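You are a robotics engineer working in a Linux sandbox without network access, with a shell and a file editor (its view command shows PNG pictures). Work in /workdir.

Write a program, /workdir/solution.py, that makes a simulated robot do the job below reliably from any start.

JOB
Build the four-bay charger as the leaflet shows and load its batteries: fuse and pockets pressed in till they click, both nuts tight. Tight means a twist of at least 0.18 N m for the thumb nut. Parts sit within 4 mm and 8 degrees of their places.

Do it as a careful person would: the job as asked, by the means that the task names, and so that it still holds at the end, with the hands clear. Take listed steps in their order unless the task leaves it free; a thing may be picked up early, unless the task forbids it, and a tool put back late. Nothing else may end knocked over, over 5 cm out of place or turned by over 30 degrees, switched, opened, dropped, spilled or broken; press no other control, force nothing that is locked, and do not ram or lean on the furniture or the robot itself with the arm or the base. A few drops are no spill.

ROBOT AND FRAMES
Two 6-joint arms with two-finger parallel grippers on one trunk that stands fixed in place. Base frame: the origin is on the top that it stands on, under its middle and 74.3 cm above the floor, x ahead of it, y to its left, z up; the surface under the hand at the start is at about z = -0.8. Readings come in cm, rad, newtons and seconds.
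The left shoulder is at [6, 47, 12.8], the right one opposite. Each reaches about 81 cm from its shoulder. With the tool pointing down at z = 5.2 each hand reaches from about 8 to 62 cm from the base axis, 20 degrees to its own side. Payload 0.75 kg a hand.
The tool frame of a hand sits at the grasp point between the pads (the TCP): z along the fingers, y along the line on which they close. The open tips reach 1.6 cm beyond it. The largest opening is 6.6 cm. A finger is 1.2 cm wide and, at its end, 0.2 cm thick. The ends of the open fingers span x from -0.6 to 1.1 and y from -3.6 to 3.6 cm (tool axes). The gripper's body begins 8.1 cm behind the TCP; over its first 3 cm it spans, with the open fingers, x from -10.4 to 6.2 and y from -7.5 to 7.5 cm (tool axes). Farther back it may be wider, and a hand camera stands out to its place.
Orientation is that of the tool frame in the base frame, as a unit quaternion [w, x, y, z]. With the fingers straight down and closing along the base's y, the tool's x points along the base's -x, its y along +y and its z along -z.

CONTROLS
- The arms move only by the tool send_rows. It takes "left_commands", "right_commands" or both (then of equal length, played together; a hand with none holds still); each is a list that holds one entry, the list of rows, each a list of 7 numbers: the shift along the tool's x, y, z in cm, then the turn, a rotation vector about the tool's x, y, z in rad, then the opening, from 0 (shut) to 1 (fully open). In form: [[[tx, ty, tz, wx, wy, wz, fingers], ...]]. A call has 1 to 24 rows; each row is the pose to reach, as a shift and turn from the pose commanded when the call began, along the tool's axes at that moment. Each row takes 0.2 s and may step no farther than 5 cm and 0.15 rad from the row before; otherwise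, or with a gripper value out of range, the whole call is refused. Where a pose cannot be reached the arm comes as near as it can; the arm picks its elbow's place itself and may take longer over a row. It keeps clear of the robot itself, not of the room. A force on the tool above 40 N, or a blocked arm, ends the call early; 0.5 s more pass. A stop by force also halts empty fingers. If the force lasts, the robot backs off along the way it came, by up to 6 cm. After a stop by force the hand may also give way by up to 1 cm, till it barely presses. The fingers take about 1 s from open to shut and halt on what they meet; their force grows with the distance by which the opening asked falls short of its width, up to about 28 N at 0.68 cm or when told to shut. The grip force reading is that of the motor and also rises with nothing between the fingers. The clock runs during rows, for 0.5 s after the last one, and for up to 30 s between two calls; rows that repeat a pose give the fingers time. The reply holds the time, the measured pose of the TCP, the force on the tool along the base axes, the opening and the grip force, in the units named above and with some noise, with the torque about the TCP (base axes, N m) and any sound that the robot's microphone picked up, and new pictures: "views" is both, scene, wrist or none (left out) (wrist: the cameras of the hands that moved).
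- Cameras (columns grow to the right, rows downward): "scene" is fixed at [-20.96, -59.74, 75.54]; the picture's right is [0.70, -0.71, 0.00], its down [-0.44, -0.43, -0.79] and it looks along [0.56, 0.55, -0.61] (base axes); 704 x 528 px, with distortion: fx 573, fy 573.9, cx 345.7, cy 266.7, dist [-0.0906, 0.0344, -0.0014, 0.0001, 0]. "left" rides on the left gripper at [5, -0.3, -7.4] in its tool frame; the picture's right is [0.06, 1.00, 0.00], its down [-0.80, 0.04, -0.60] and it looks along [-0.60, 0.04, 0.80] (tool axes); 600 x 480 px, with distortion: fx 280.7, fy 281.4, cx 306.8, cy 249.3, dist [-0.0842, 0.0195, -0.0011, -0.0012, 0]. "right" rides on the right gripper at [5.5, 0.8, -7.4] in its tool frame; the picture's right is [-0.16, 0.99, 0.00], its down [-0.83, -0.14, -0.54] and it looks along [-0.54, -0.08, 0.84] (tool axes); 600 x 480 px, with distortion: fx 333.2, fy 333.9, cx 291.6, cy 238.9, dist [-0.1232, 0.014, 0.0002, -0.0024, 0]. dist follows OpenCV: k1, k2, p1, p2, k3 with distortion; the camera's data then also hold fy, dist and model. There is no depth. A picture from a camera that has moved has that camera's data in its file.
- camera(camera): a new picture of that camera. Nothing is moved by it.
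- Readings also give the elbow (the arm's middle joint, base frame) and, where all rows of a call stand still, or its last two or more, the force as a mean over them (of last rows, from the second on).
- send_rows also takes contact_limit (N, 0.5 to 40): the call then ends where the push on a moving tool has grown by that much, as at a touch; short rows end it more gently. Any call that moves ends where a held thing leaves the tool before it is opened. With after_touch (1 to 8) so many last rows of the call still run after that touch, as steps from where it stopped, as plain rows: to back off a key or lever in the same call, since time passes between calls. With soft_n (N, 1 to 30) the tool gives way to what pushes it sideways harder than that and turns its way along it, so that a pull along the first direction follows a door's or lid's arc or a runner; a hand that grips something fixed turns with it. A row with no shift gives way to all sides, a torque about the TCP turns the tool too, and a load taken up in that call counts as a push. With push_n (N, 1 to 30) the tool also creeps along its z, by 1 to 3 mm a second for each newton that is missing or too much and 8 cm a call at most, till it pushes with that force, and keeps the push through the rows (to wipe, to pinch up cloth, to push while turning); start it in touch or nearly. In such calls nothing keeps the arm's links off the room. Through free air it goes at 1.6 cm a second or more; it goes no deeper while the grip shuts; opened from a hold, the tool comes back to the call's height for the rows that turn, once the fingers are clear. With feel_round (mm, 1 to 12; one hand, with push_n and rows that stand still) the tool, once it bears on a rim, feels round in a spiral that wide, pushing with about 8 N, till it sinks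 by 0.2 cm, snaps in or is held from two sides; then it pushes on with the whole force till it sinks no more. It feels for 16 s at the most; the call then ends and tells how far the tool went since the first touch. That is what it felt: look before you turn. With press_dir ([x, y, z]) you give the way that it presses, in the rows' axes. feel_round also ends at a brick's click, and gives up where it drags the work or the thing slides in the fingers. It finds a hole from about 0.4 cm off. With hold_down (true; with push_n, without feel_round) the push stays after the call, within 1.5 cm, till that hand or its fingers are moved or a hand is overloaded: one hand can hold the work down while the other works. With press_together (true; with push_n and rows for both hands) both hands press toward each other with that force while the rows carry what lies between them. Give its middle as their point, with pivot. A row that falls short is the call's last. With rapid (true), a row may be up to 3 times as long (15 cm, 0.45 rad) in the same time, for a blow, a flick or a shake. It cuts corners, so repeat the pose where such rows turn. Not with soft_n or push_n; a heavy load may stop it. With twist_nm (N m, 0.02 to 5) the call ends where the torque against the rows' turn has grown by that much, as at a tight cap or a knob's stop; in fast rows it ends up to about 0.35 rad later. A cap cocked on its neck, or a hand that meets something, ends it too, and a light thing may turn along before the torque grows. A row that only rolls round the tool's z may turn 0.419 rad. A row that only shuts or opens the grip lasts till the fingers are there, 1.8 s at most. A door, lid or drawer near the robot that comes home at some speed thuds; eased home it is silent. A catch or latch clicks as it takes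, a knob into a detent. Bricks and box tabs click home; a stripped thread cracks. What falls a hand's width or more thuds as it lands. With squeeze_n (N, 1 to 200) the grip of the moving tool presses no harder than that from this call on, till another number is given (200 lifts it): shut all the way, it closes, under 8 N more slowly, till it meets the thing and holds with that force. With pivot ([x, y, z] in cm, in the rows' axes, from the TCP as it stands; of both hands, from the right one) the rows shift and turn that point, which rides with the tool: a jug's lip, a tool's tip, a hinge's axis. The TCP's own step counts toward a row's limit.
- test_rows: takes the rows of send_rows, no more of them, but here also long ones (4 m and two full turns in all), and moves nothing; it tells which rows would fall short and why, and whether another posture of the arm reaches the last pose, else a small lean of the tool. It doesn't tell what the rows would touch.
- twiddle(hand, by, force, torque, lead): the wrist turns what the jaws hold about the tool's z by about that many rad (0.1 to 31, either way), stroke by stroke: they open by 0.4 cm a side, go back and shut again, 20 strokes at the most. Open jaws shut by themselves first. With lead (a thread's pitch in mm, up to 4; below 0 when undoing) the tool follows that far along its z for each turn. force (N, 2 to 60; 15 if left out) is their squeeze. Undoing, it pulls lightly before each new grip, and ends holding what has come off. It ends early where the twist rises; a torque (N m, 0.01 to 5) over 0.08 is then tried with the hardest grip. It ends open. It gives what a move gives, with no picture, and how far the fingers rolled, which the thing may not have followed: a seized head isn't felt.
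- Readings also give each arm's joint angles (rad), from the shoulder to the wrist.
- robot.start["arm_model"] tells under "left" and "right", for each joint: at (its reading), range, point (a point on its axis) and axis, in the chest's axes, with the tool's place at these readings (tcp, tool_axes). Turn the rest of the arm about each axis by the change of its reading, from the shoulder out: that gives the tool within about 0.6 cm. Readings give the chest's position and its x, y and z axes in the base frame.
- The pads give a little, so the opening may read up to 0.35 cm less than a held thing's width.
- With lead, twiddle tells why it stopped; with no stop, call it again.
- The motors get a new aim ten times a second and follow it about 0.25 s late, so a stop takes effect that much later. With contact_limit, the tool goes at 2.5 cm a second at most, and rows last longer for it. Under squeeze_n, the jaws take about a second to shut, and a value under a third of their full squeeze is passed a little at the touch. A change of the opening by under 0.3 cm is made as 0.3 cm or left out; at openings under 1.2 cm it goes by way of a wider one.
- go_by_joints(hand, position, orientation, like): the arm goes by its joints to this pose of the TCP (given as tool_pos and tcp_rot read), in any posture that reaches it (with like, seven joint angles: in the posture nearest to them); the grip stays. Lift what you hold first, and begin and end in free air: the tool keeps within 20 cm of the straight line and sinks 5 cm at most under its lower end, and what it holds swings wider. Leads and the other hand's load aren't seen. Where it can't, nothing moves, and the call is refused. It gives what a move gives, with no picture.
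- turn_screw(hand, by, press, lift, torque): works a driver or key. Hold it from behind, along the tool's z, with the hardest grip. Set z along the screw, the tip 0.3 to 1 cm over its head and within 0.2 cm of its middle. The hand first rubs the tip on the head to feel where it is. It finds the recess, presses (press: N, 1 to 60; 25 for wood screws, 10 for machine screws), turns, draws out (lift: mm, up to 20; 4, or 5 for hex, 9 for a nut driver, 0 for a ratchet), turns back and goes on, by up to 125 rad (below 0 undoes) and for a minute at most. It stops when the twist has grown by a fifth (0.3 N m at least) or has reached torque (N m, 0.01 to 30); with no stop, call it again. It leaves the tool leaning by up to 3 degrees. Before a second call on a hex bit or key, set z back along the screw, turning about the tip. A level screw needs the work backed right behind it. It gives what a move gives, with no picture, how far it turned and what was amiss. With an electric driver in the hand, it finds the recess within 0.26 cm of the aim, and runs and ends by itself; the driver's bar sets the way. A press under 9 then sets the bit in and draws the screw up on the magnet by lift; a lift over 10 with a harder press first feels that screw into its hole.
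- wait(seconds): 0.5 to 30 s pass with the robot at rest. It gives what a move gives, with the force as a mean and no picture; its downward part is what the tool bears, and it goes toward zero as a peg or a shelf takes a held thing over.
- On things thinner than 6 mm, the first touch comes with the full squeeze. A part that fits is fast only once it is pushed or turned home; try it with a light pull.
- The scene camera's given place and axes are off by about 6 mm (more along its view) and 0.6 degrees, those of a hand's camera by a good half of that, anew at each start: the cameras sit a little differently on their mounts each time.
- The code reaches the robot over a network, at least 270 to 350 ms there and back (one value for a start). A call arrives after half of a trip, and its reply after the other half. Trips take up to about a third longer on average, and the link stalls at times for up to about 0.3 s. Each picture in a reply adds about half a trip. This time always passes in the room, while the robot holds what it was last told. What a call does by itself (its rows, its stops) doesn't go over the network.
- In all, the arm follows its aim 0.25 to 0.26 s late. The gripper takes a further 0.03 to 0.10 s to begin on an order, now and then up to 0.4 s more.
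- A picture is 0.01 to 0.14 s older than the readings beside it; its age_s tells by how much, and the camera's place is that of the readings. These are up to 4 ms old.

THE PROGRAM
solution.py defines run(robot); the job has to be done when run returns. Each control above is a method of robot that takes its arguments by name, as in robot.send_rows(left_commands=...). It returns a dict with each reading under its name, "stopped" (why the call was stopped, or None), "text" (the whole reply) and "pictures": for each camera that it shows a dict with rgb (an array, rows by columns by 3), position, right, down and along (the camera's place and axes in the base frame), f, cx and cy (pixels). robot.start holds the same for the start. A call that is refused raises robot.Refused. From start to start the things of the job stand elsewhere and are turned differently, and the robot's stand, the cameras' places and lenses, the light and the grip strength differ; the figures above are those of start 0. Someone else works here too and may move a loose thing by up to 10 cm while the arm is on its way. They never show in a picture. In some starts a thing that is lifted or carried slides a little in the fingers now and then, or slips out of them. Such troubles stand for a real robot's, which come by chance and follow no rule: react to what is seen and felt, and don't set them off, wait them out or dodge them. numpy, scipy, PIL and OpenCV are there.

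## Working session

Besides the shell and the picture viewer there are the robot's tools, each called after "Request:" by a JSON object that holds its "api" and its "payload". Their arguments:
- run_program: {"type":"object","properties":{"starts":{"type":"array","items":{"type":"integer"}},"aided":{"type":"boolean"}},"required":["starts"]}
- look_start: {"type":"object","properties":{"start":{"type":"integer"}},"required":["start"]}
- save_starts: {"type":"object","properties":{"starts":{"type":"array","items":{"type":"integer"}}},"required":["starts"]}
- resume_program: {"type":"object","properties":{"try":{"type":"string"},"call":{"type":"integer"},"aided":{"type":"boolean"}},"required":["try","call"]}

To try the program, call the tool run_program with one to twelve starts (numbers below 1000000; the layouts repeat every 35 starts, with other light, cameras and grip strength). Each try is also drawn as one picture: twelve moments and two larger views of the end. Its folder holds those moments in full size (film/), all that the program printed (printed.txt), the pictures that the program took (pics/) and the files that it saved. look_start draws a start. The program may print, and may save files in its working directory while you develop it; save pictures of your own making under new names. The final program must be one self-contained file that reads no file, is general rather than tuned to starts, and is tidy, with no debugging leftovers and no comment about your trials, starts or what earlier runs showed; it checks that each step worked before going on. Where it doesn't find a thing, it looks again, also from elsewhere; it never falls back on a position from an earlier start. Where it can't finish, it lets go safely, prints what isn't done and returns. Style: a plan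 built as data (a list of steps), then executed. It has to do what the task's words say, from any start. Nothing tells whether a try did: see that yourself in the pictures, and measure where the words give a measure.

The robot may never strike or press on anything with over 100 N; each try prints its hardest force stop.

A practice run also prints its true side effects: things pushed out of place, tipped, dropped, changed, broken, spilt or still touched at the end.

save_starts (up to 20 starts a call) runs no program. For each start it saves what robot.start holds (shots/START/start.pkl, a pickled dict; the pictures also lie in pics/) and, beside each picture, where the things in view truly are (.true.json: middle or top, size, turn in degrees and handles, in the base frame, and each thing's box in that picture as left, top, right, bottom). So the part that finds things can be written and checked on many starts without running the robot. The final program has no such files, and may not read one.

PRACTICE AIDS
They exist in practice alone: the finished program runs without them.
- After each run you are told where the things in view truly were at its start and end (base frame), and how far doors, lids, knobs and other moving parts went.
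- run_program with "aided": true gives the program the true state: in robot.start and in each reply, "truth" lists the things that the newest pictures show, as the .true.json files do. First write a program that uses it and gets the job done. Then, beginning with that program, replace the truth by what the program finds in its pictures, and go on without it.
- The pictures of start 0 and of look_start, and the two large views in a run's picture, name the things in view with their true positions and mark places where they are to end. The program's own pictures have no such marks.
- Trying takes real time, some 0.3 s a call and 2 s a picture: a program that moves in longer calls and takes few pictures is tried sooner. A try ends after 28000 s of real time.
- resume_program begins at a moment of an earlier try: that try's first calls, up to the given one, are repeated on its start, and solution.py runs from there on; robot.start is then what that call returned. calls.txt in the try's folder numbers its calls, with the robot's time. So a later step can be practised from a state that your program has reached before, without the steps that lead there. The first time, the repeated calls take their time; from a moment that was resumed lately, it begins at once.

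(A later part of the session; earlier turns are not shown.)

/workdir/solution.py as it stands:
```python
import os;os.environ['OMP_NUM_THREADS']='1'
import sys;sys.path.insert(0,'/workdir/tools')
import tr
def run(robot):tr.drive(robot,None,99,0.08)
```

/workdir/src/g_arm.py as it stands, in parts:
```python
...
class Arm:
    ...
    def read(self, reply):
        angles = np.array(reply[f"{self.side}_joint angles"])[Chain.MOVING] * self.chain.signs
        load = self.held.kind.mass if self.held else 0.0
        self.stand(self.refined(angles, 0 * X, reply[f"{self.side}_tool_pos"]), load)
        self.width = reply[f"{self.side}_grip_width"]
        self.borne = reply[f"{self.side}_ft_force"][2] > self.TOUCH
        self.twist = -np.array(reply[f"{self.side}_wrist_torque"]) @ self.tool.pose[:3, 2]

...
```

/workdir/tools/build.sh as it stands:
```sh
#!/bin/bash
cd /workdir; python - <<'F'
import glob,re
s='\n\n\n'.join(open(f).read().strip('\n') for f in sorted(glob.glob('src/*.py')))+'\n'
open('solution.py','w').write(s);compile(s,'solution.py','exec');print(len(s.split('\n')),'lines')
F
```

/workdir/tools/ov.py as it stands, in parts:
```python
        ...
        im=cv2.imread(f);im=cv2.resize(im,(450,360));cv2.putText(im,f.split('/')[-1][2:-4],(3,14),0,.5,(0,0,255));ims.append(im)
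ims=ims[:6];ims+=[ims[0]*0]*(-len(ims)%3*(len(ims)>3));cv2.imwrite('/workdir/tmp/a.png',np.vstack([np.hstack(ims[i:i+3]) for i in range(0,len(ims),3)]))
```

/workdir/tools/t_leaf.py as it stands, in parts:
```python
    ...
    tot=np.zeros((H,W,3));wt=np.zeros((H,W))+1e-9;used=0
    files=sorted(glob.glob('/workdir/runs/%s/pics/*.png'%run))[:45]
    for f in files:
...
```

```bash
cd /workdir/tools; export OMP_NUM_THREADS=1; ./build.sh; cd ..; wc -l solution.py; awk 'length>120' solution.py | head; python3 -c "import ast;ast.parse(open('solution.py').read())"; head -30 solution.py; cp -r src tmp/src_057; cp solution.py tmp/solution_057.py; cd tools; python3 unused.py
```

```text
3107 lines
3106 solution.py
"""Builds the four-bay charger and loads its batteries.

The hand cameras find the parts by fitting solid models to their pictures.  One
Kalman filter holds the parts' poses and the errors of both arms.  Each step of
PLAN fetches a part, sets it down for a new grip where it has to be turned over
or is out of reach, puts it into its seat and checks that it sits there.
"""
import functools
import itertools
import math
import re
from dataclasses import dataclass

import cv2
import numpy as np
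from scipy import ndimage
from scipy.sparse.csgraph import dijkstra
from scipy.spatial import ConvexHull
from scipy.spatial.transform import Rotation

# --------------------------------------------------------------------------
# Poses (4 x 4 matrices; lengths in cm, angles in rad)
# --------------------------------------------------------------------------

DEG, QUARTER = math.pi / 180, math.pi / 2
X, Y, Z = np.eye(3)
FACES_DOWN = [0 * X, QUARTER * X, -QUARTER * X, QUARTER * Y, -QUARTER * Y, math.pi * X]    # a turn for each side


def rot(vector):
def lower
def screw
```

Request:
{"api": "run_program", "payload": {"starts": [32,33,34,120,121,122,123,124,125,126,127,128]}}

```text
start 32: the program ran to its end; ended at 2528 s after 1269 calls; force stops 0; side effects: none; picture: runs/057_start32/film.png
truly, at the start (base frame, cm): charger chassis middle [19.8, -10.8, 3.5], turned 5.0 degrees; power supply middle [33.8, 8.5, 1.5], turned -123.0 degrees; circuit card middle [44.0, 0.9, 2.4], turned -97.0 degrees; circuit card middle [43.1, -1.3, 2.4], turned 80.0 degrees; circuit card middle [43.0, -6.1, 2.4], turned 82.0 degrees; circuit card middle [42.5, -9.6, 2.4], turned 82.0 degrees; cooling fan middle [11.8, -29.9, 1.8], turned -177.0 degrees; charger cover middle [47.9, 30.8, 3.6], turned 7.0 degrees; training pack middle [29.8, -34.5, 4.1], turned 93.0 degrees; training pack middle [34.3, -34.3, 4.1], turned 93.0 degrees; training pack middle [38.9, -34.1, 4.1], turned -85.0 degrees; training pack middle [43.4, -33.8, 4.1], turned -86.0 degrees; fuse middle [34.3, -12.4, 0.3], turned -50.0 degrees; thumb nut middle [34.8, -17.2, 0.6], turned 66.0 degrees; thumb nut middle [25.4, -22.8, 0.6], turned 110.0 degrees; battery pocket middle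 [8.9, 6.9, 1.0], turned 167.0 degrees
truly, at the end (base frame, cm): charger chassis middle [19.6, -11.3, 3.5], turned 8.0 degrees; charger cover middle [19.7, -11.2, 4.4], turned -172.0 degrees; training pack middle [15.0, -7.2, 9.8], turned 8.0 degrees; training pack middle [16.3, -16.4, 9.8], turned 8.0 degrees; training pack middle [23.0, -6.0, 9.8], turned 8.0 degrees; training pack middle [24.3, -15.3, 9.8], turned 8.0 degrees; thumb nut middle [28.2, -10.1, 6.6], turned -169.0 degrees; thumb nut middle [11.1, -12.5, 6.6], turned -132.0 degrees; battery pocket middle [23.0, -6.1, 6.7], turned 8.0 degrees; battery pocket middle [15.0, -7.2, 6.7], turned -172.0 degrees; battery pocket middle [24.3, -15.3, 6.7], turned 8.0 degrees; battery pocket middle [16.3, -16.4, 6.7], turned -173.0 degrees; loading coil middle [39.4, -49.2, 2.4], turned 140.0 degrees; cross hub middle [24.9, -51.2, 0.7], turned -74.0 degrees; battery holder middle [36.5, -34.2, 0.9], turned 3.0 degrees; knurled collar middle [28.6, -60.8, 0.5], turned 48.0 degrees
The charger is built and loaded.

start 33: the program ran to its end; ended at 2175 s after 1120 calls; force stops 0; side effects: none; picture: runs/057_start33/film.png
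truly, at the start (base frame, cm): charger chassis middle [19.2, 7.5, 2.8], turned -158.0 degrees; power supply middle [32.9, -10.7, 0.9], turned -1.0 degrees; circuit card middle [43.8, 12.5, 1.8], turned 73.0 degrees; circuit card middle [42.8, 9.2, 1.8], turned -108.0 degrees; circuit card middle [41.8, 5.9, 1.8], turned 73.0 degrees; circuit card middle [40.8, 2.6, 1.8], turned 73.0 degrees; cooling fan middle [45.6, -9.3, 1.2], turned 51.0 degrees; capacitor middle [42.5, -33.5, 1.0], turned -124.0 degrees; charger cover middle [48.0, 46.1, 3.0], turned 26.0 degrees; training pack middle [20.4, -21.1, 3.4], turned 91.0 degrees; training pack middle [24.8, -21.2, 3.4], turned 89.0 degrees; training pack middle [29.2, -21.4, 3.4], turned 89.0 degrees; training pack middle [33.6, -21.5, 3.4], turned 89.0 degrees; fuse middle [11.4, -15.1, -0.3], turned 141.0 degrees; thumb nut middle [51.0, -10.5, 0.1], turned 129.0 degrees; thumb nut middle [32.6, -28.5, 0.1], turned 134.0 degrees
truly, at the end (base frame, cm): charger chassis middle [19.1, 7.2, 2.8], turned -155.0 degrees; charger cover middle [19.0, 7.2, 3.7], turned -155.0 degrees; training pack middle [24.4, 4.8, 9.0], turned -155.0 degrees; training pack middle [20.7, 12.9, 9.0], turned -155.0 degrees; training pack middle [17.4, 1.5, 9.0], turned -156.0 degrees; training pack middle [13.6, 9.7, 9.0], turned -154.0 degrees; thumb nut middle [11.5, 3.6, 5.9], turned 4.0 degrees; thumb nut middle [26.7, 10.7, 5.9], turned 158.0 degrees; battery pocket middle [24.5, 4.7, 6.0], turned 25.0 degrees; battery pocket middle [17.4, 1.4, 6.0], turned -155.0 degrees; battery pocket middle [13.6, 9.6, 6.0], turned -155.0 degrees; battery pocket middle [20.7, 12.9, 6.0], turned -155.0 degrees; knurled collar middle [30.4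, -48.1, 0.0], turned 70.0 degrees; insulator middle [38.0, -50.6, 0.2], turned -106.0 degrees; cross hub middle [23.3, -47.0, 0.2], turned -149.0 degrees; clamp disc middle [33.6, -55.9, 0.0], turned -85.0 degrees
The charger is built and loaded.

start 34: the program ran to its end; ended at 2480 s after 1262 calls; force stops 0; side effects: none; picture: runs/057_start34/film.png
truly, at the start (base frame, cm): charger chassis middle [28.7, -3.8, 3.4], turned -92.0 degrees; power supply middle [11.3, -16.6, 1.2], turned 172.0 degrees; circuit card middle [43.2, 10.4, 2.2], turned 94.0 degrees; circuit card middle [43.5, 6.6, 2.2], turned 94.0 degrees; circuit card middle [44.3, 1.4, 2.2], turned 92.0 degrees; circuit card middle [44.0, -1.1, 2.2], turned 94.0 degrees; cooling fan middle [50.5, -30.0, 1.6], turned 167.0 degrees; capacitor middle [17.0, -5.9, 1.3], turned -80.0 degrees; charger cover middle [43.0, 27.5, 3.5], turned -170.0 degrees; training pack middle [29.4, -37.5, 4.0], turned 103.0 degrees; training pack middle [34.1, -36.2, 4.0], turned 105.0 degrees; training pack middle [38.9, -35.0, 4.0], turned 105.0 degrees; training pack middle [43.6, -33.7, 4.0], turned 105.0 degrees; fuse middle [33.1, -24.4, -0.1], turned 86.0 degrees; thumb nut middle [35.9, -19.5, 0.3], turned 79.0 degrees; thumb nut middle [12.2, -24.7, 0.3], turned -91.0 degrees
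truly, at the end (base frame, cm): charger chassis middle [28.3, -3.8, 3.4], turned -92.0 degrees; charger cover middle [28.4, -3.9, 4.4], turned 88.0 degrees; training pack middle [33.4, 0.4, 10.2], turned -92.0 degrees; training pack middle [23.5, 0.6, 10.2], turned -92.0 degrees; training pack middle [33.2, -8.4, 10.2], turned -92.0 degrees; training pack middle [23.3, -8.0, 10.2], turned -92.0 degrees; thumb nut middle [28.1, -13.2, 6.8], turned 119.0 degrees; thumb nut middle [28.6, 5.6, 6.8], turned 163.0 degrees; battery pocket middle [33.5, 0.3, 6.9], turned -92.0 degrees; battery pocket middle [33.3, -8.4, 6.9], turned 88.0 degrees; battery pocket middle [23.5, 0.6, 6.9], turned -92.0 degrees; battery pocket middle [23.3, -8.1, 6.9], turned 88.0 degrees; battery holder middle [36.5, -35.6, 0.6], turned 15.0 degrees; knurled collar middle [34.5, -55.7, 0.1], turned 98.0 degrees; loading coil middle [43.0, -57.2, 1.8], turned 80.0 degrees; cross hub middle [25.3, -58.0, 0.4], turned -71.0 degrees
The power supply: it is not where it was.
The nut: it came down on the rim.
The pocket: the left arm does not get there.
The charger is built and loaded.

start 120: the program ran to its end; ended at 2407 s after 1204 calls; force stops 0; side effects: none; picture: runs/057_start120/film.png
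truly, at the start (base frame, cm): charger chassis middle [27.2, -12.5, 3.4], turned -94.0 degrees; power supply middle [21.4, 10.8, 1.5], turned 104.0 degrees; circuit card middle [40.5, -11.9, 2.4], turned 88.0 degrees; circuit card middle [40.7, -14.0, 2.4], turned 86.0 degrees; circuit card middle [40.2, -18.8, 2.4], turned 88.0 degrees; circuit card middle [40.1, -22.2, 2.4], turned 88.0 degrees; cooling fan middle [42.8, -30.3, 1.8], turned 23.0 degrees; capacitor middle [15.0, -35.2, 1.6], turned 127.0 degrees; charger cover middle [54.8, 21.1, 3.6], turned 103.0 degrees; training pack middle [20.4, -47.1, 4.0], turned 95.0 degrees; training pack middle [24.8, -46.7, 4.0], turned 92.0 degrees; training pack middle [29.2, -46.4, 4.0], turned 95.0 degrees; training pack middle [33.6, -46.0, 4.0], turned 95.0 degrees; fuse middle [46.8, -38.7, 0.3], turned 18.0 degrees; thumb nut middle [39.8, 13.6, 0.7], turned 40.0 degrees; thumb nut middle [25.1, -36.7, 0.7], turned -71.0 degrees
truly, at the end (base frame, cm): charger chassis middle [26.5, -12.9, 3.4], turned -93.0 degrees; charger cover middle [26.5, -12.9, 4.3], turned 87.0 degrees; training pack middle [21.9, -16.5, 9.6], turned -93.0 degrees; training pack middle [30.7, -17.1, 9.6], turned -94.0 degrees; training pack middle [22.3, -8.7, 9.6], turned -93.0 degrees; training pack middle [31.2, -9.3, 9.6], turned -93.0 degrees; thumb nut middle [26.1, -21.3, 6.5], turned 135.0 degrees; thumb nut middle [27.0, -4.5, 6.5], turned -132.0 degrees; battery pocket middle [31.2, -9.2, 6.6], turned -94.0 degrees; battery pocket middle [22.2, -8.7, 6.6], turned 87.0 degrees; battery pocket middle [21.8, -16.5, 6.6], turned 87.0 degrees; battery pocket middle [30.8, -17.1, 6.6], turned -93.0 degrees; battery holder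 middle [27.0, -46.6, 0.9], turned 4.0 degrees; fuse holder middle [36.9, -31.5, 0.8], turned -47.0 degrees; loading coil middle [40.9, -60.3, 2.4], turned 46.0 degrees; new display middle [41.2, 61.8, 2.5], turned -94.0 degrees
The power supply: it slipped in the fingers.
The power supply: it is not where it was.
The charger is built and loaded.

start 121: the program ran to its end; ended at 2560 s after 1242 calls; force stops 0; side effects: none; picture: runs/057_start121/film.png
truly, at the start (base frame, cm): charger chassis middle [31.4, 1.1, 3.4], turned -95.0 degrees; power supply middle [13.4, -22.6, 1.3], turned 176.0 degrees; circuit card middle [46.4, -5.3, 2.2], turned 98.0 degrees; circuit card middle [46.4, -8.6, 2.2], turned 90.0 degrees; circuit card middle [47.2, -10.7, 2.2], turned 95.0 degrees; circuit card middle [47.5, -14.4, 2.2], turned 95.0 degrees; cooling fan middle [29.8, -33.9, 1.6], turned 114.0 degrees; capacitor middle [11.9, -14.2, 1.4], turned 17.0 degrees; charger cover middle [46.2, 27.6, 3.5], turned -89.0 degrees; training pack middle [36.0, -29.1, 4.0], turned 98.0 degrees; training pack middle [40.8, -28.5, 4.0], turned 98.0 degrees; training pack middle [45.5, -27.8, 4.0], turned 98.0 degrees; training pack middle [50.2, -27.2, 4.0], turned 98.0 degrees; fuse middle [27.1, -17.4, 0.0], turned -165.0 degrees; thumb nut middle [45.6, 6.8, 0.4], turned 158.0 degrees; thumb nut middle [29.3, -29.3, 0.4], turned 136.0 degrees
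truly, at the end (base frame, cm): charger chassis middle [31.1, 1.0, 3.4], turned -96.0 degrees; charger cover middle [31.1, 0.9, 4.4], turned -96.0 degrees; training pack middle [36.5, 4.7, 10.0], turned -96.0 degrees; training pack middle [26.7, 5.6, 10.0], turned -96.0 degrees; training pack middle [35.5, -3.7, 10.0], turned -95.0 degrees; training pack middle [25.9, -2.8, 10.0], turned -96.0 degrees; thumb nut middle [32.0, 10.0, 6.7], turned 22.0 degrees; battery pocket middle [26.7, 5.6, 6.8], turned -96.0 degrees; battery pocket middle [25.9, -2.8, 6.8], turned -96.0 degrees; battery pocket middle [36.4, 4.7, 6.8], turned 84.0 degrees; battery pocket middle [35.5, -3.8, 6.8], turned 84.0 degrees; knurled collar middle [29.9, -44.3, 0.2], turned 39.0 degrees; loading coil middle [44.6, -46.5, 2.0], turned 136.0 degrees; cross hub middle [20.4, -46.3, 0.5], turned -128.0 degrees; clamp disc middle [30.8, -56.4, 0.2], turned -107.0 degrees; copper sleeve middle [24.2, -63.8, 2.0], turned -60.0 degrees
The charger is built and loaded.

start 122: the program ran to its end; ended at 2634 s after 1317 calls; force stops 0; side effects: none; picture: runs/057_start122/film.png
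truly, at the start (base frame, cm): charger chassis middle [34.2, -4.3, 3.3], turned -93.0 degrees; power supply middle [27.1, -23.4, 1.4], turned -31.0 degrees; circuit card middle [46.7, 2.1, 2.2], turned 86.0 degrees; circuit card middle [46.9, -0.1, 2.2], turned 81.0 degrees; circuit card middle [46.3, -3.5, 2.2], turned 81.0 degrees; circuit card middle [45.8, -6.9, 2.2], turned 81.0 degrees; cooling fan middle [42.6, -18.8, 1.7], turned 34.0 degrees; capacitor middle [47.2, 14.1, 1.4], turned 179.0 degrees; charger cover middle [44.0, 36.2, 3.4], turned -161.0 degrees; training pack middle [37.0, -33.2, 3.8], turned 62.0 degrees; training pack middle [40.9, -35.3, 3.8], turned 62.0 degrees; training pack middle [44.7, -37.3, 3.8], turned 62.0 degrees; training pack middle [48.5, -39.4, 3.8], turned 60.0 degrees; fuse middle [56.1, -24.9, 0.2], turned 151.0 degrees; thumb nut middle [18.6, -44.1, 0.5], turned -35.0 degrees; thumb nut middle [27.9, -16.7, 0.5], turned -20.0 degrees
truly, at the end (base frame, cm): charger chassis middle [33.7, -4.2, 3.3], turned -92.0 degrees; charger cover middle [33.8, -4.3, 4.2], turned 88.0 degrees; training pack middle [38.5, -0.5, 9.3], turned -92.0 degrees; training pack middle [29.5, -0.2, 9.3], turned -92.0 degrees; training pack middle [38.1, -8.3, 9.3], turned -92.0 degrees; training pack middle [29.2, -7.9, 9.3], turned -93.0 degrees; thumb nut middle [33.4, -12.5, 6.3], turned 145.0 degrees; thumb nut middle [34.1, 4.1, 6.3], turned 158.0 degrees; battery pocket middle [38.1, -8.3, 6.4], turned 88.0 degrees; battery pocket middle [29.5, -0.2, 6.4], turned -92.0 degrees; battery pocket middle [29.2, -8.0, 6.4], turned -92.0 degrees; battery pocket middle [38.4, -0.6, 6.4], turned 88.0 degrees; knurled collar middle [33.2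, -48.5, 0.5], turned 56.0 degrees; loading coil middle [38.2, -53.4, 2.3], turned 62.0 degrees; battery holder middle [42.7, -36.3, 0.8], turned -29.0 degrees; cross hub middle [23.2, -55.5, 0.7], turned -154.0 degrees
The card: it is not where it was.
The fuse: it is not where it was.
The fuse: it came down on the rim.
The charger is built and loaded.

start 123: the program ran to its end; ended at 2370 s after 1232 calls; force stops 0; side effects: none; picture: runs/057_start123/film.png
truly, at the start (base frame, cm): charger chassis middle [24.8, 3.9, 3.6], turned -179.0 degrees; power supply middle [25.9, 22.8, 1.5], turned -101.0 degrees; circuit card middle [42.7, -1.1, 2.4], turned 111.0 degrees; circuit card middle [44.4, -3.1, 2.4], turned 112.0 degrees; circuit card middle [45.8, -6.5, 2.4], turned 110.0 degrees; circuit card middle [47.2, -10.0, 2.4], turned 112.0 degrees; cooling fan middle [30.0, -16.7, 1.8], turned 171.0 degrees; capacitor middle [30.2, -11.8, 1.6], turned 32.0 degrees; charger cover middle [45.5, 36.5, 3.7], turned -167.0 degrees; training pack middle [31.7, -30.5, 4.2], turned 65.0 degrees; training pack middle [35.9, -32.5, 4.2], turned 65.0 degrees; training pack middle [40.2, -34.5, 4.2], turned 65.0 degrees; training pack middle [44.5, -36.6, 4.2], turned 65.0 degrees; fuse middle [12.9, -21.1, 0.2], turned 167.0 degrees; thumb nut middle [35.8, -7.2, 0.6], turned 160.0 degrees; thumb nut middle [22.9, -6.6, 0.6], turned -81.0 degrees
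truly, at the end (base frame, cm): charger chassis middle [24.7, 3.5, 3.6], turned -177.0 degrees; charger cover middle [24.6, 3.5, 4.5], turned 2.0 degrees; training pack middle [29.1, -1.1, 10.2], turned -178.0 degrees; training pack middle [28.7, 8.6, 10.2], turned -178.0 degrees; training pack middle [20.6, -1.5, 10.2], turned -176.0 degrees; training pack middle [20.3, 8.2, 10.2], turned -177.0 degrees; thumb nut middle [15.6, 3.1, 6.9], turned 3.0 degrees; thumb nut middle [33.7, 3.9, 6.9], turned -82.0 degrees; battery pocket middle [20.2, 8.2, 7.0], turned -177.0 degrees; battery pocket middle [20.6, -1.5, 7.0], turned -177.0 degrees; battery pocket middle [28.6, 8.6, 7.0], turned 2.0 degrees; battery pocket middle [29.0, -1.1, 7.0], turned -177.0 degrees; knurled collar middle [35.5, -48.4, 0.4], turned 129.0 degrees; cross hub middle [27.0, -41.2, 0.7], turned -121.0 degrees; loading coil middle [46.7, -44.9, 2.2], turned 125.0 degrees; clamp disc middle [31.5, -55.2, 0.4], turned -47.0 degrees
The charger is built and loaded.

start 124: the program ran to its end; ended at 2594 s after 1286 calls; force stops 0; side effects: none; picture: runs/057_start124/film.png
truly, at the start (base frame, cm): charger chassis middle [26.7, 2.5, 2.8], turned 93.0 degrees; power supply middle [43.3, 16.5, 0.8], turned -19.0 degrees; circuit card middle [44.6, 7.3, 1.7], turned 93.0 degrees; circuit card middle [44.8, 3.6, 1.7], turned 93.0 degrees; circuit card middle [45.0, -0.2, 1.7], turned 93.0 degrees; circuit card middle [45.3, -3.9, 1.7], turned -88.0 degrees; cooling fan middle [33.7, -14.8, 1.1], turned -120.0 degrees; capacitor middle [44.2, -20.9, 0.8], turned 130.0 degrees; charger cover middle [40.0, 33.7, 3.0], turned 106.0 degrees; training pack middle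 [23.0, -36.1, 3.5], turned 73.0 degrees; training pack middle [27.5, -37.5, 3.5], turned 72.0 degrees; training pack middle [32.1, -38.9, 3.5], turned 73.0 degrees; fuse middle [24.7, -16.0, -0.5], turned -131.0 degrees; thumb nut middle [46.7, -34.3, -0.1], turned 82.0 degrees; thumb nut middle [45.8, -15.5, -0.1], turned -3.0 degrees; battery pocket middle [21.2, 34.4, 0.2], turned -157.0 degrees
truly, at the end (base frame, cm): charger chassis middle [26.4, 2.3, 2.8], turned 92.0 degrees; charger cover middle [26.5, 2.2, 3.8], turned -88.0 degrees; training pack middle [31.3, 6.7, 9.5], turned 92.0 degrees; training pack middle [21.6, 6.3, 9.5], turned 91.0 degrees; training pack middle [31.5, -1.8, 9.5], turned 92.0 degrees; training pack middle [21.8, -2.1, 9.5], turned 92.0 degrees; thumb nut middle [26.7, -6.8, 6.2], turned 71.0 degrees; thumb nut middle [26.2, 11.4, 6.2], turned -23.0 degrees; battery pocket middle [31.5, -1.9, 6.3], turned -88.0 degrees; battery pocket middle [21.8, -2.1, 6.3], turned -89.0 degrees; battery pocket middle [21.5, 6.4, 6.3], turned 92.0 degrees; battery pocket middle [31.3, 6.6, 6.3], turned -89.0 degrees; loading coil middle [41.1, -46.9, 1.5], turned 88.0 degrees; knurled collar middle [37.0, -51.9, -0.3], turned 122.0 degrees; battery holder middle [25.2, -36.9, 0.2], turned -17.0 degrees; cross hub middle [23.5, -53.4, -0.1], turned -123.0 degrees
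The power supply: the work is not where it was.
The power supply: it came down on the rim.
The pocket: it slipped in the fingers.
The charger is built and loaded.

start 125: the program ran to its end; ended at 2537 s after 1299 calls; force stops 0; side effects: none; picture: runs/057_start125/film.png
truly, at the start (base frame, cm): charger chassis middle [13.6, 5.0, 3.1], turned -86.0 degrees; power supply middle [30.1, 12.4, 1.2], turned 61.0 degrees; circuit card middle [40.3, 15.4, 2.1], turned 117.0 degrees; circuit card middle [41.9, 12.3, 2.1], turned 117.0 degrees; circuit card middle [43.1, 10.3, 2.1], turned 116.0 degrees; circuit card middle [44.8, 7.3, 2.1], turned 117.0 degrees; cooling fan middle [35.1, -7.1, 1.5], turned 67.0 degrees; capacitor middle [20.4, -8.6, 1.3], turned -67.0 degrees; charger cover middle [38.4, 30.5, 3.3], turned -83.0 degrees; training pack middle [23.1, -30.1, 3.7], turned 100.0 degrees; training pack middle [27.5, -29.3, 3.7], turned 100.0 degrees; training pack middle [31.8, -28.6, 3.7], turned 100.0 degrees; training pack middle [36.1, -27.8, 3.7], turned 100.0 degrees; fuse middle [26.4, 0.6, 0.0], turned 107.0 degrees; thumb nut middle [44.0, -22.5, 0.4], turned -8.0 degrees; thumb nut middle [42.1, -5.3, 0.4], turned -30.0 degrees
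truly, at the end (base frame, cm): charger chassis middle [13.9, 5.2, 3.1], turned -89.0 degrees; charger cover middle [13.9, 5.2, 4.0], turned 91.0 degrees; training pack middle [18.4, 9.3, 9.3], turned -88.0 degrees; training pack middle [9.3, 9.2, 9.3], turned -89.0 degrees; training pack middle [18.4, 1.4, 9.3], turned -89.0 degrees; training pack middle [9.5, 1.3, 9.3], turned -88.0 degrees; thumb nut middle [13.7, 13.6, 6.2], turned 2.0 degrees; thumb nut middle [14.0, -3.2, 6.2], turned -87.0 degrees; battery pocket middle [18.4, 1.4, 6.3], turned -89.0 degrees; battery pocket middle [9.5, 1.3, 6.3], turned -89.0 degrees; battery pocket middle [18.3, 9.2, 6.3], turned -90.0 degrees; battery pocket middle [9.3, 9.1, 6.3], turned -89.0 degrees; cross hub middle [33.4, -44.4, 0.5], turned -129.0 degrees; loading coil middle [41.4, -41.0, 2.0], turned 57.0 degrees; knurled collar middle [40.0, -47.5, 0.3], turned 67.0 degrees; copper sleeve middle [26.2, -60.0, 2.2], turned -51.0 degrees
The charger is built and loaded.

start 126: the program ran to its end; ended at 2540 s after 1295 calls; force stops 0; side effects: none; picture: runs/057_start126/film.png
truly, at the start (base frame, cm): charger chassis middle [31.7, -11.9, 3.5], turned -96.0 degrees; power supply middle [15.9, -3.0, 1.6], turned 65.0 degrees; circuit card middle [48.8, -1.9, 2.4], turned 88.0 degrees; circuit card middle [49.3, -4.0, 2.4], turned 84.0 degrees; circuit card middle [48.6, -8.7, 2.4], turned 88.0 degrees; circuit card middle [48.5, -10.8, 2.4], turned -93.0 degrees; cooling fan middle [28.4, 7.3, 1.9], turned 136.0 degrees; capacitor middle [44.2, -20.8, 1.6], turned 61.0 degrees; charger cover middle [46.5, 15.4, 3.6], turned -95.0 degrees; training pack middle [18.7, -43.8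, 4.0], turned 100.0 degrees; training pack middle [22.9, -43.0, 4.0], turned 100.0 degrees; training pack middle [27.2, -42.3, 4.0], turned 100.0 degrees; training pack middle [31.5, -41.6, 4.0], turned 100.0 degrees; fuse middle [10.9, -12.1, 0.4], turned -67.0 degrees; thumb nut middle [32.6, 6.9, 0.7], turned 179.0 degrees; thumb nut middle [46.8, -26.9, 0.7], turned -138.0 degrees
truly, at the end (base frame, cm): charger chassis middle [31.2, -12.0, 3.5], turned -97.0 degrees; charger cover middle [31.3, -12.1, 4.4], turned -97.0 degrees; training pack middle [26.4, -15.4, 9.5], turned -97.0 degrees; training pack middle [35.2, -16.5, 9.5], turned -97.0 degrees; training pack middle [27.3, -7.8, 9.5], turned -97.0 degrees; training pack middle [36.2, -8.7, 9.5], turned -97.0 degrees; thumb nut middle [30.3, -20.3, 6.5], turned -21.0 degrees; thumb nut middle [32.2, -3.7, 6.5], turned 59.0 degrees; battery pocket middle [35.3, -16.5, 6.6], turned -97.0 degrees; battery pocket middle [26.5, -15.4, 6.6], turned 83.0 degrees; battery pocket middle [36.2, -8.8, 6.6], turned 84.0 degrees; battery pocket middle [27.4, -7.7, 6.6], turned 83.0 degrees; battery holder middle [25.1, -42.7, 1.0], turned 9.0 degrees; knurled collar middle [31.2, -54.5, 0.7], turned 41.0 degrees; fuse holder middle [32.6, -30.7, 0.8], turned -120.0 degrees; loading coil middle [41.4, -59.5, 2.5], turned 116.0 degrees
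The power supply: it slipped in the fingers.
The pack: it slipped in the fingers.
The charger is built and loaded.

start 127: the program ran to its end; ended at 2459 s after 1198 calls; force stops 0; side effects: none; picture: runs/057_start127/film.png
truly, at the start (base frame, cm): charger chassis middle [29.3, -2.7, 2.6], turned 111.0 degrees; power supply middle [40.0, -44.9, 0.7], turned 17.0 degrees; circuit card middle [40.5, 3.4, 1.6], turned 108.0 degrees; circuit card middle [41.5, 0.1, 1.6], turned 108.0 degrees; circuit card middle [42.6, -4.4, 1.6], turned 103.0 degrees; circuit card middle [43.6, -6.3, 1.6], turned -73.0 degrees; cooling fan middle [9.0, 5.2, 1.0], turned 100.0 degrees; capacitor middle [29.5, -20.8, 0.8], turned -44.0 degrees; charger cover middle [39.4, 25.0, 2.7], turned -93.0 degrees; training pack middle [39.5, -34.4, 3.2], turned -79.0 degrees; training pack middle [43.8, -33.8, 3.2], turned -84.0 degrees; training pack middle [48.1, -33.1, 3.2], turned 99.0 degrees; training pack middle [52.4, -32.5, 3.2], turned 99.0 degrees; fuse middle [42.5, -19.4, -0.5], turned -172.0 degrees; thumb nut middle [38.4, 10.3, -0.1], turned -39.0 degrees; thumb nut middle [29.9, -25.8, -0.1], turned -158.0 degrees
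truly, at the end (base frame, cm): charger chassis middle [29.1, -2.7, 2.6], turned 110.0 degrees; charger cover middle [29.1, -2.6, 3.5], turned -70.0 degrees; training pack middle [26.1, -7.8, 8.6], turned 110.0 degrees; training pack middle [34.6, -4.8, 8.6], turned 110.0 degrees; training pack middle [23.6, -0.5, 8.6], turned 110.0 degrees; training pack middle [31.9, 2.5, 8.6], turned 110.0 degrees; thumb nut middle [26.3, 5.1, 5.6], turned 32.0 degrees; thumb nut middle [31.9, -10.5, 5.6], turned -89.0 degrees; battery pocket middle [26.2, -7.8, 5.7], turned -71.0 degrees; battery pocket middle [31.9, 2.5, 5.7], turned -71.0 degrees; battery pocket middle [23.6, -0.5, 5.7], turned 110.0 degrees; battery pocket middle [34.5, -4.8, 5.7], turned 110.0 degrees; copper sleeve middle [28.1, -58.6, 1.7], turned -110.0 degrees; knurled collar middle [33.6, -57.6, -0.2], turned 130.0 degrees; cross hub middle [21.8, -52.7, 0.0], turned -41.0 degrees; loading coil middle [50.6, -47.3, 1.7], turned 105.0 degrees
The capacitor: it came down on the rim.
The pocket: it slipped in the fingers.
The pack: it slipped in the fingers.
The charger is built and loaded.

start 128: the program ran to its end; ended at 6753 s after 2584 calls; force stops 4, the hardest at 53 N; side effects: none; picture: runs/057_start128/film.png
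truly, at the start (base frame, cm): charger chassis middle [28.8, -8.1, 3.6], turned -82.0 degrees; power supply middle [11.0, -5.6, 1.6], turned 105.0 degrees; circuit card middle [41.2, -2.0, 2.5], turned 98.0 degrees; circuit card middle [41.0, -4.1, 2.5], turned 102.0 degrees; circuit card middle [41.7, -7.7, 2.5], turned 102.0 degrees; circuit card middle [42.4, -11.2, 2.5], turned 103.0 degrees; cooling fan middle [10.5, -27.7, 1.9], turned -164.0 degrees; capacitor middle [36.9, -24.7, 1.7], turned 12.0 degrees; charger cover middle [49.2, 25.4, 3.8], turned 4.0 degrees; training pack middle [27.7, -40.5, 4.2], turned 101.0 degrees; training pack middle [32.2, -39.5, 4.2], turned 101.0 degrees; training pack middle [36.7, -38.6, 4.2], turned 101.0 degrees; training pack middle [41.2, -37.7, 4.2], turned 101.0 degrees; fuse middle [27.2, -50.2, 0.4], turned 56.0 degrees; thumb nut middle [44.6, -28.3, 0.7], turned -95.0 degrees; thumb nut middle [11.0, -20.3, 0.7], turned 172.0 degrees
truly, at the end (base frame, cm): charger chassis middle [14.9, -20.1, 4.4], turned -116.0 degrees; power supply middle [19.4, -19.1, 2.8], turned 64.0 degrees; circuit card middle [14.4, -13.2, 3.9], turned 64.0 degrees; circuit card middle [19.9, -31.4, 0.3], turned 160.0 degrees; circuit card middle [11.6, -18.9, 3.9], turned 64.0 degrees; circuit card middle [13.0, -16.1, 3.9], turned 64.0 degrees; cooling fan middle [6.4, -27.1, 0.5], turned 166.0 degrees; capacitor middle [19.0, -29.3, 1.7], turned 58.0 degrees; charger cover middle [49.2, 25.4, 3.8], turned 4.0 degrees; training pack middle [27.7, -40.5, 4.2], turned 101.0 degrees; training pack middle [32.2, -39.5, 4.2], turned 101.0 degrees; training pack middle [36.7, -38.6, 4.2], turned 101.0 degrees; training pack middle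 [41.2, -37.7, 4.2], turned 101.0 degrees; fuse middle [27.2, -50.2, 0.4], turned 56.0 degrees; thumb nut middle [44.6, -28.3, 0.7], turned -95.0 degrees; battery pocket middle [24.4, 23.4, 1.1], turned -90.0 degrees
down on something.
The capacitor: the fingers came down on something.
The capacitor: the fingers came down on something.
The capacitor: the fingers came down on something.
The capacitor: it is not where it was.
The capacitor: it is not where it was.
The capacitor: the fingers came down on something.
The capacitor: it is not to be seen in the fingers.
One hand is not lifted clear: it slipped in the fingers.
One view is left out: the right arm does not get there.
Held up: the capacitor could not be fitted.
The capacitor: it is not to be found.
The capacitor: the fingers did not get hold of it.
The capacitor: the fingers did not get hold of it.
The capacitor: the fingers did not get hold of it.
The capacitor: the fingers did not get hold of it.
The capacitor: the fingers did not get hold of it.
The capacitor: the fingers did not get hold of it.
The capacitor: it slipped in the fingers.
The capacitor: it is not to be seen over its seat.
The capacitor: it is not to be seen over its seat.
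The capacitor: it is not to be seen over its seat.
The capacitor: something is in the way where it was to stand.
The capacitor: something is in the way where it was to stand.
The capacitor: something is in the way where it was to stand.
The capacitor: something is in the way where it was to stand.
Held up: the capacitor could not be fitted.
While tidying up: the right arm was held up on its way (stopped in row 2 (right hand): the force on the tool passed its limit at 41 N (the readings are from after the stop); the commanded pose is now the measured one).
While tidying up: it slipped in the fingers.
The capacitor: it is not to be found.
The capacitor: it is not where it was.
The capacitor: it is not to be seen over its seat.
The capacitor: it is not to be seen over its seat.
The capacitor: something is in the way where it was to stand.
The capacitor: something is in the way where it was to stand.
The capacitor: something is in the way where it was to stand.
The capacitor: it is not to be seen over its seat.
The capacitor: it is not to be seen over its seat.
The capacitor: it is not to be seen over its seat.
The capacitor: something is in the way where it was to stand.
The capacitor: it is not to be seen over its seat.
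The capacitor: something is in the way where it was to stand.
The capacitor: it is not to be seen over its seat.
Held up: the capacitor could not be fitted.
Not fitted: capacitor, fan, fuse, cover, nut, nut, pocket, pocket, pocket, pocket, pack, pack, pack, pack.
```

```bash
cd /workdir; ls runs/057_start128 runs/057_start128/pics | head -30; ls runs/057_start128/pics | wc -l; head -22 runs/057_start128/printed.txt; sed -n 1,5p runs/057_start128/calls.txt
```

```text
runs/057_start128:
calls.txt
film
film.png
pics
printed.txt
solution.py

runs/057_start128/pics:
000_left.json
000_left.png
000_right.json
000_right.png
000_scene.json
000_scene.png
006_left.json
006_left.png
010_left.json
010_left.png
013_left.json
013_left.png
015_left.json
015_left.png
018_left.json
018_left.png
020_left.json
020_left.png
024_left.json
024_left.png
027_left.json
1978
The capacitor: it is not where it was.
The capacitor: it slipped in the fingers.
The capacitor: it slipped in the fingers.
The capacitor: the right arm was held up on its way (stopped in row 12 (right hand): the force on the tool passed its limit at 53 N (the readings are from after the stop); the commanded pose is now the measured one).
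The capacitor: it is not where it was.
The capacitor: the fingers came down on something.
The capacitor: the fingers came down on something.
The capacitor: the fingers came down on something.
The capacitor: the fingers came down on something.
The capacitor: the fingers came down on something.
The capacitor: it is not where it was.
The capacitor: it is not where it was.
The capacitor: the fingers came down on something.
The capacitor: it is not to be seen in the fingers.
One hand is not lifted clear: it slipped in the fingers.
One view is left out: the right arm does not get there.
Held up: the capacitor could not be fitted.
The capacitor: it is not to be found.
The capacitor: the fingers did not get hold of it.
The capacitor: the fingers did not get hold of it.
The capacitor: the fingers did not get hold of it.
The capacitor: the fingers did not get hold of it.
1 0.9 s go_by_joints
2 4.2 s send_rows
3 5.5 s go_by_joints
4 8.6 s send_rows
5 9.0 s camera
```

View /workdir/runs/057_start128/film.png

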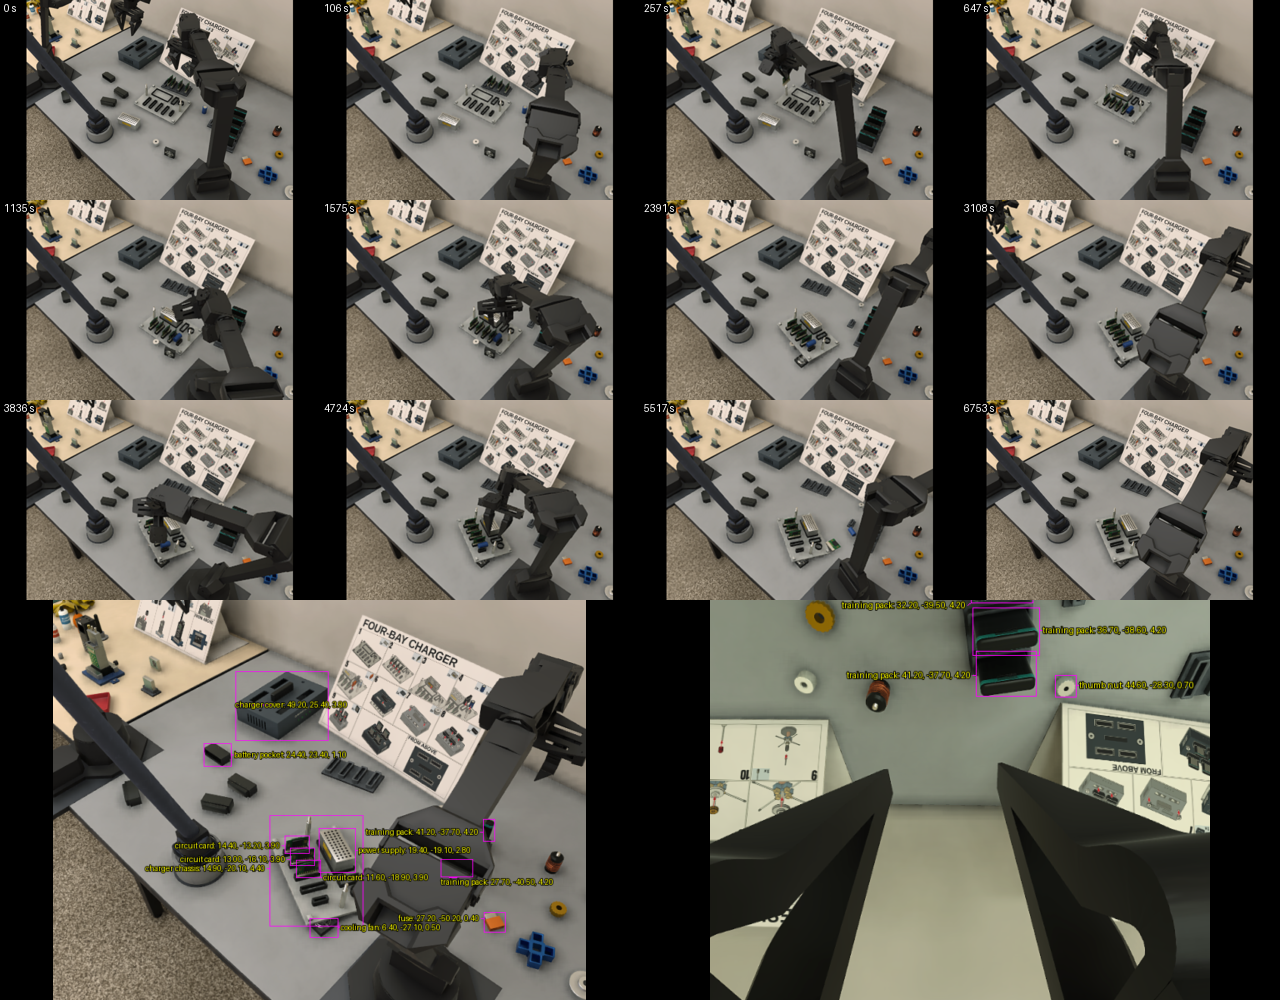

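```bash
cd /workdir; cat > tools/sheet.py <<'E'
"""python sheet.py RUN a b [w]: contact sheet of a run's saved pictures (numbers a..b)"""
import sys,glob,cv2,numpy as np
run=sys.argv[1];a,b=int(sys.argv[2]),int(sys.argv[3]);w=int(sys.argv[4]) if len(sys.argv)>4 else 260;n=1600//w;ims=[]
for f in sorted(glob.glob('/workdir/runs/%s/pics/*.png'%run),key=lambda f:int(f.split('/')[-1].split('_')[0])):
    k=f.split('/')[-1][:-4]
    if a<=int(k.split('_')[0])<=b:
        im=cv2.resize(cv2.imread(f),(w,w*4//5),interpolation=cv2.INTER_AREA);cv2.putText(im,k,(3,14),0,.5,(0,0,255));ims.append(im)
ims+=[ims[0]*0]*(-len(ims)%n*(len(ims)>n));cv2.imwrite('/workdir/tmp/a.png',np.vstack([np.hstack(ims[i:i+n]) for i in range(0,len(ims),n)]))
E
awk '$2>590 && $2<1010 {printf "%s:%d%s ",$1,$2,substr($4,1,1)}' runs/057_start128/calls.txt; python3 tools/sheet.py 057_start128 290 375
```

```text
274:592s 275:592c 276:610s 277:611c 278:613s 279:615s 280:616s 281:618s 282:620s 283:621c 284:622g 285:628s 286:631s 287:634s 288:636s 289:638g 290:640s 291:640c 292:646s 293:649s 294:650c 295:652s 296:652c 297:656s 298:657c 299:659s 300:659c 301:662s 302:663c 303:666s 304:666c 305:673s 306:674s 307:674c 308:678s 309:679c 310:682s 311:682c 312:684g 313:686s 314:687c 315:689s 316:690c 317:696s 318:698s 319:699c 320:701s 321:701c 322:727s 323:729s 324:729c 325:731s 326:733s 327:734s 328:736s 329:738s 330:739c 331:741s 332:742g 333:744s 334:745c 335:748s 336:750s 337:755s 338:756c 339:757g 340:761s 341:762c 342:765s 343:765c 344:768s 345:768c 346:771s 347:772c 348:774s 349:775c 350:781s 351:784s 352:785c 353:807s 354:808s 355:809g 356:811s 357:814s 358:814c 359:817s 360:818s 361:819c 362:822s 363:822c 364:828s 365:831s 366:831c 367:834s 368:834c 369:837s 370:842s 371:845s 372:845c 373:849s 374:850c 375:851g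 376:857s 377:859s 378:859c 379:862s 380:862c 381:865s 382:865c 383:870s 384:870c 385:876s 386:876c 387:882s 388:884s 389:888s 390:888c 391:891s 392:892c 393:895s 394:895c 395:896g 396:899s 397:900c 398:902s 399:903c 400:906s 401:906c 402:912s 403:916s 404:916c 405:919s 406:920c 407:922s 408:922c 409:927s 410:928c 411:932s 412:933c 413:937s 414:937c 415:962s 416:963c 417:966s 418:966c 419:968g 420:970s 421:971c 422:975s 423:975c 424:979s 425:979c 426:983s 427:983c 428:985s 429:986c 430:1006s 
```

View /workdir/tmp/a.png

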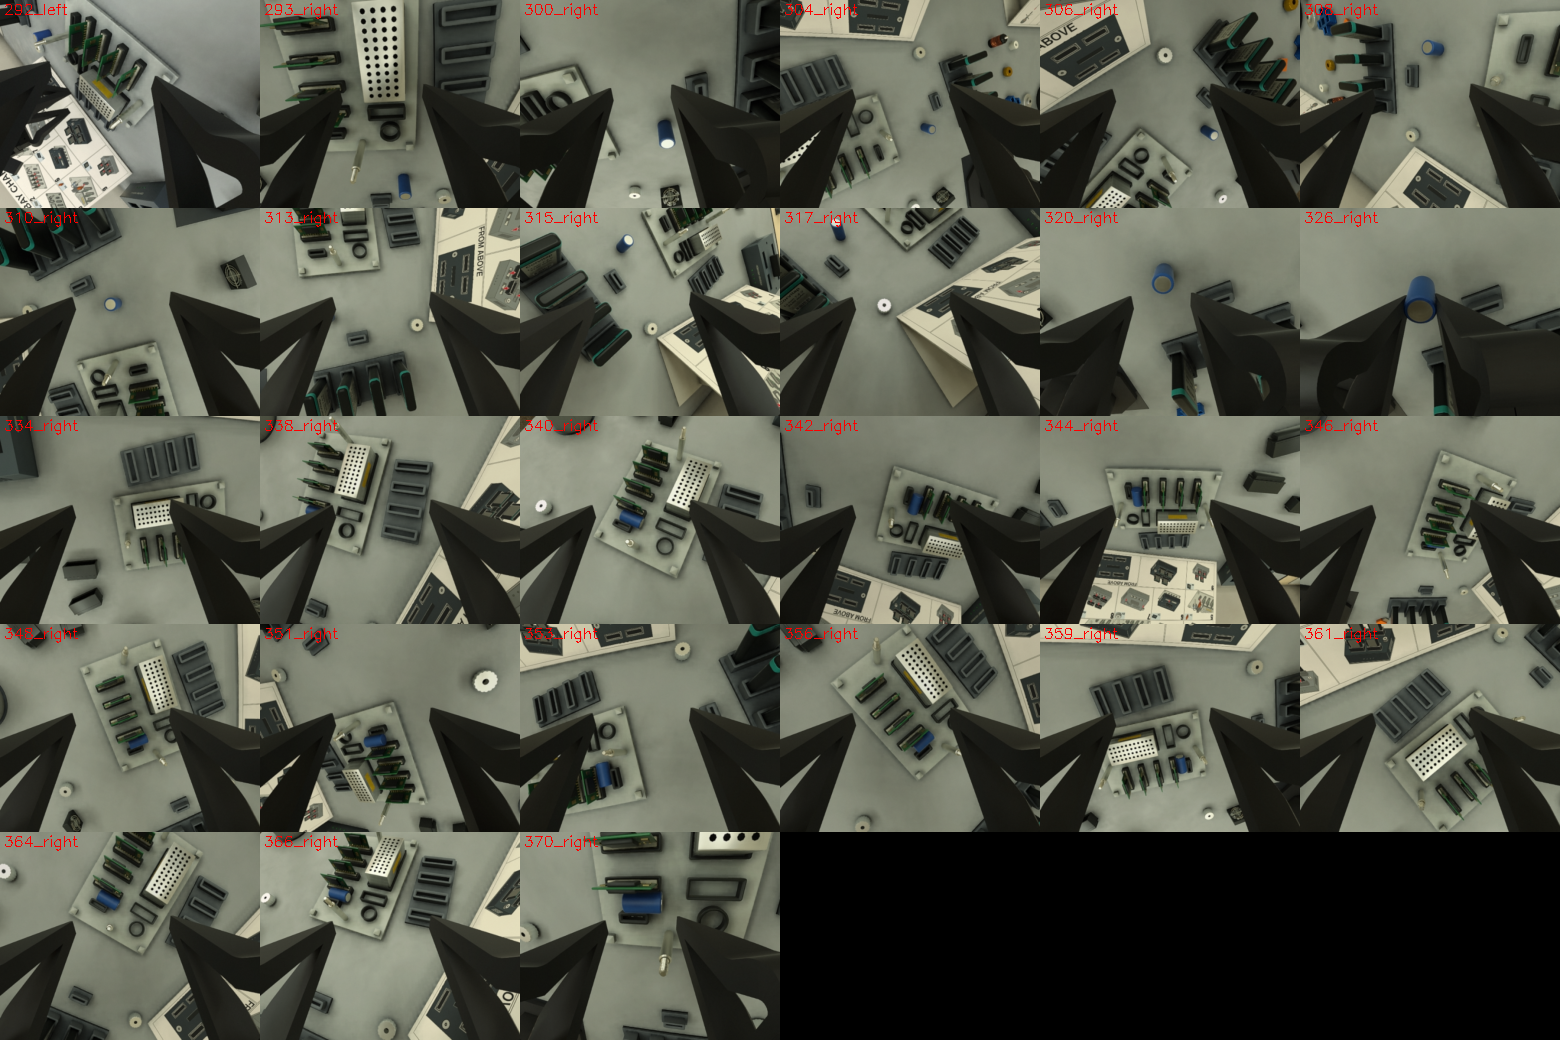

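```bash
cd /workdir; python3 tools/sheet.py 057_start128 370 450 260
```

```text
(no output)
```

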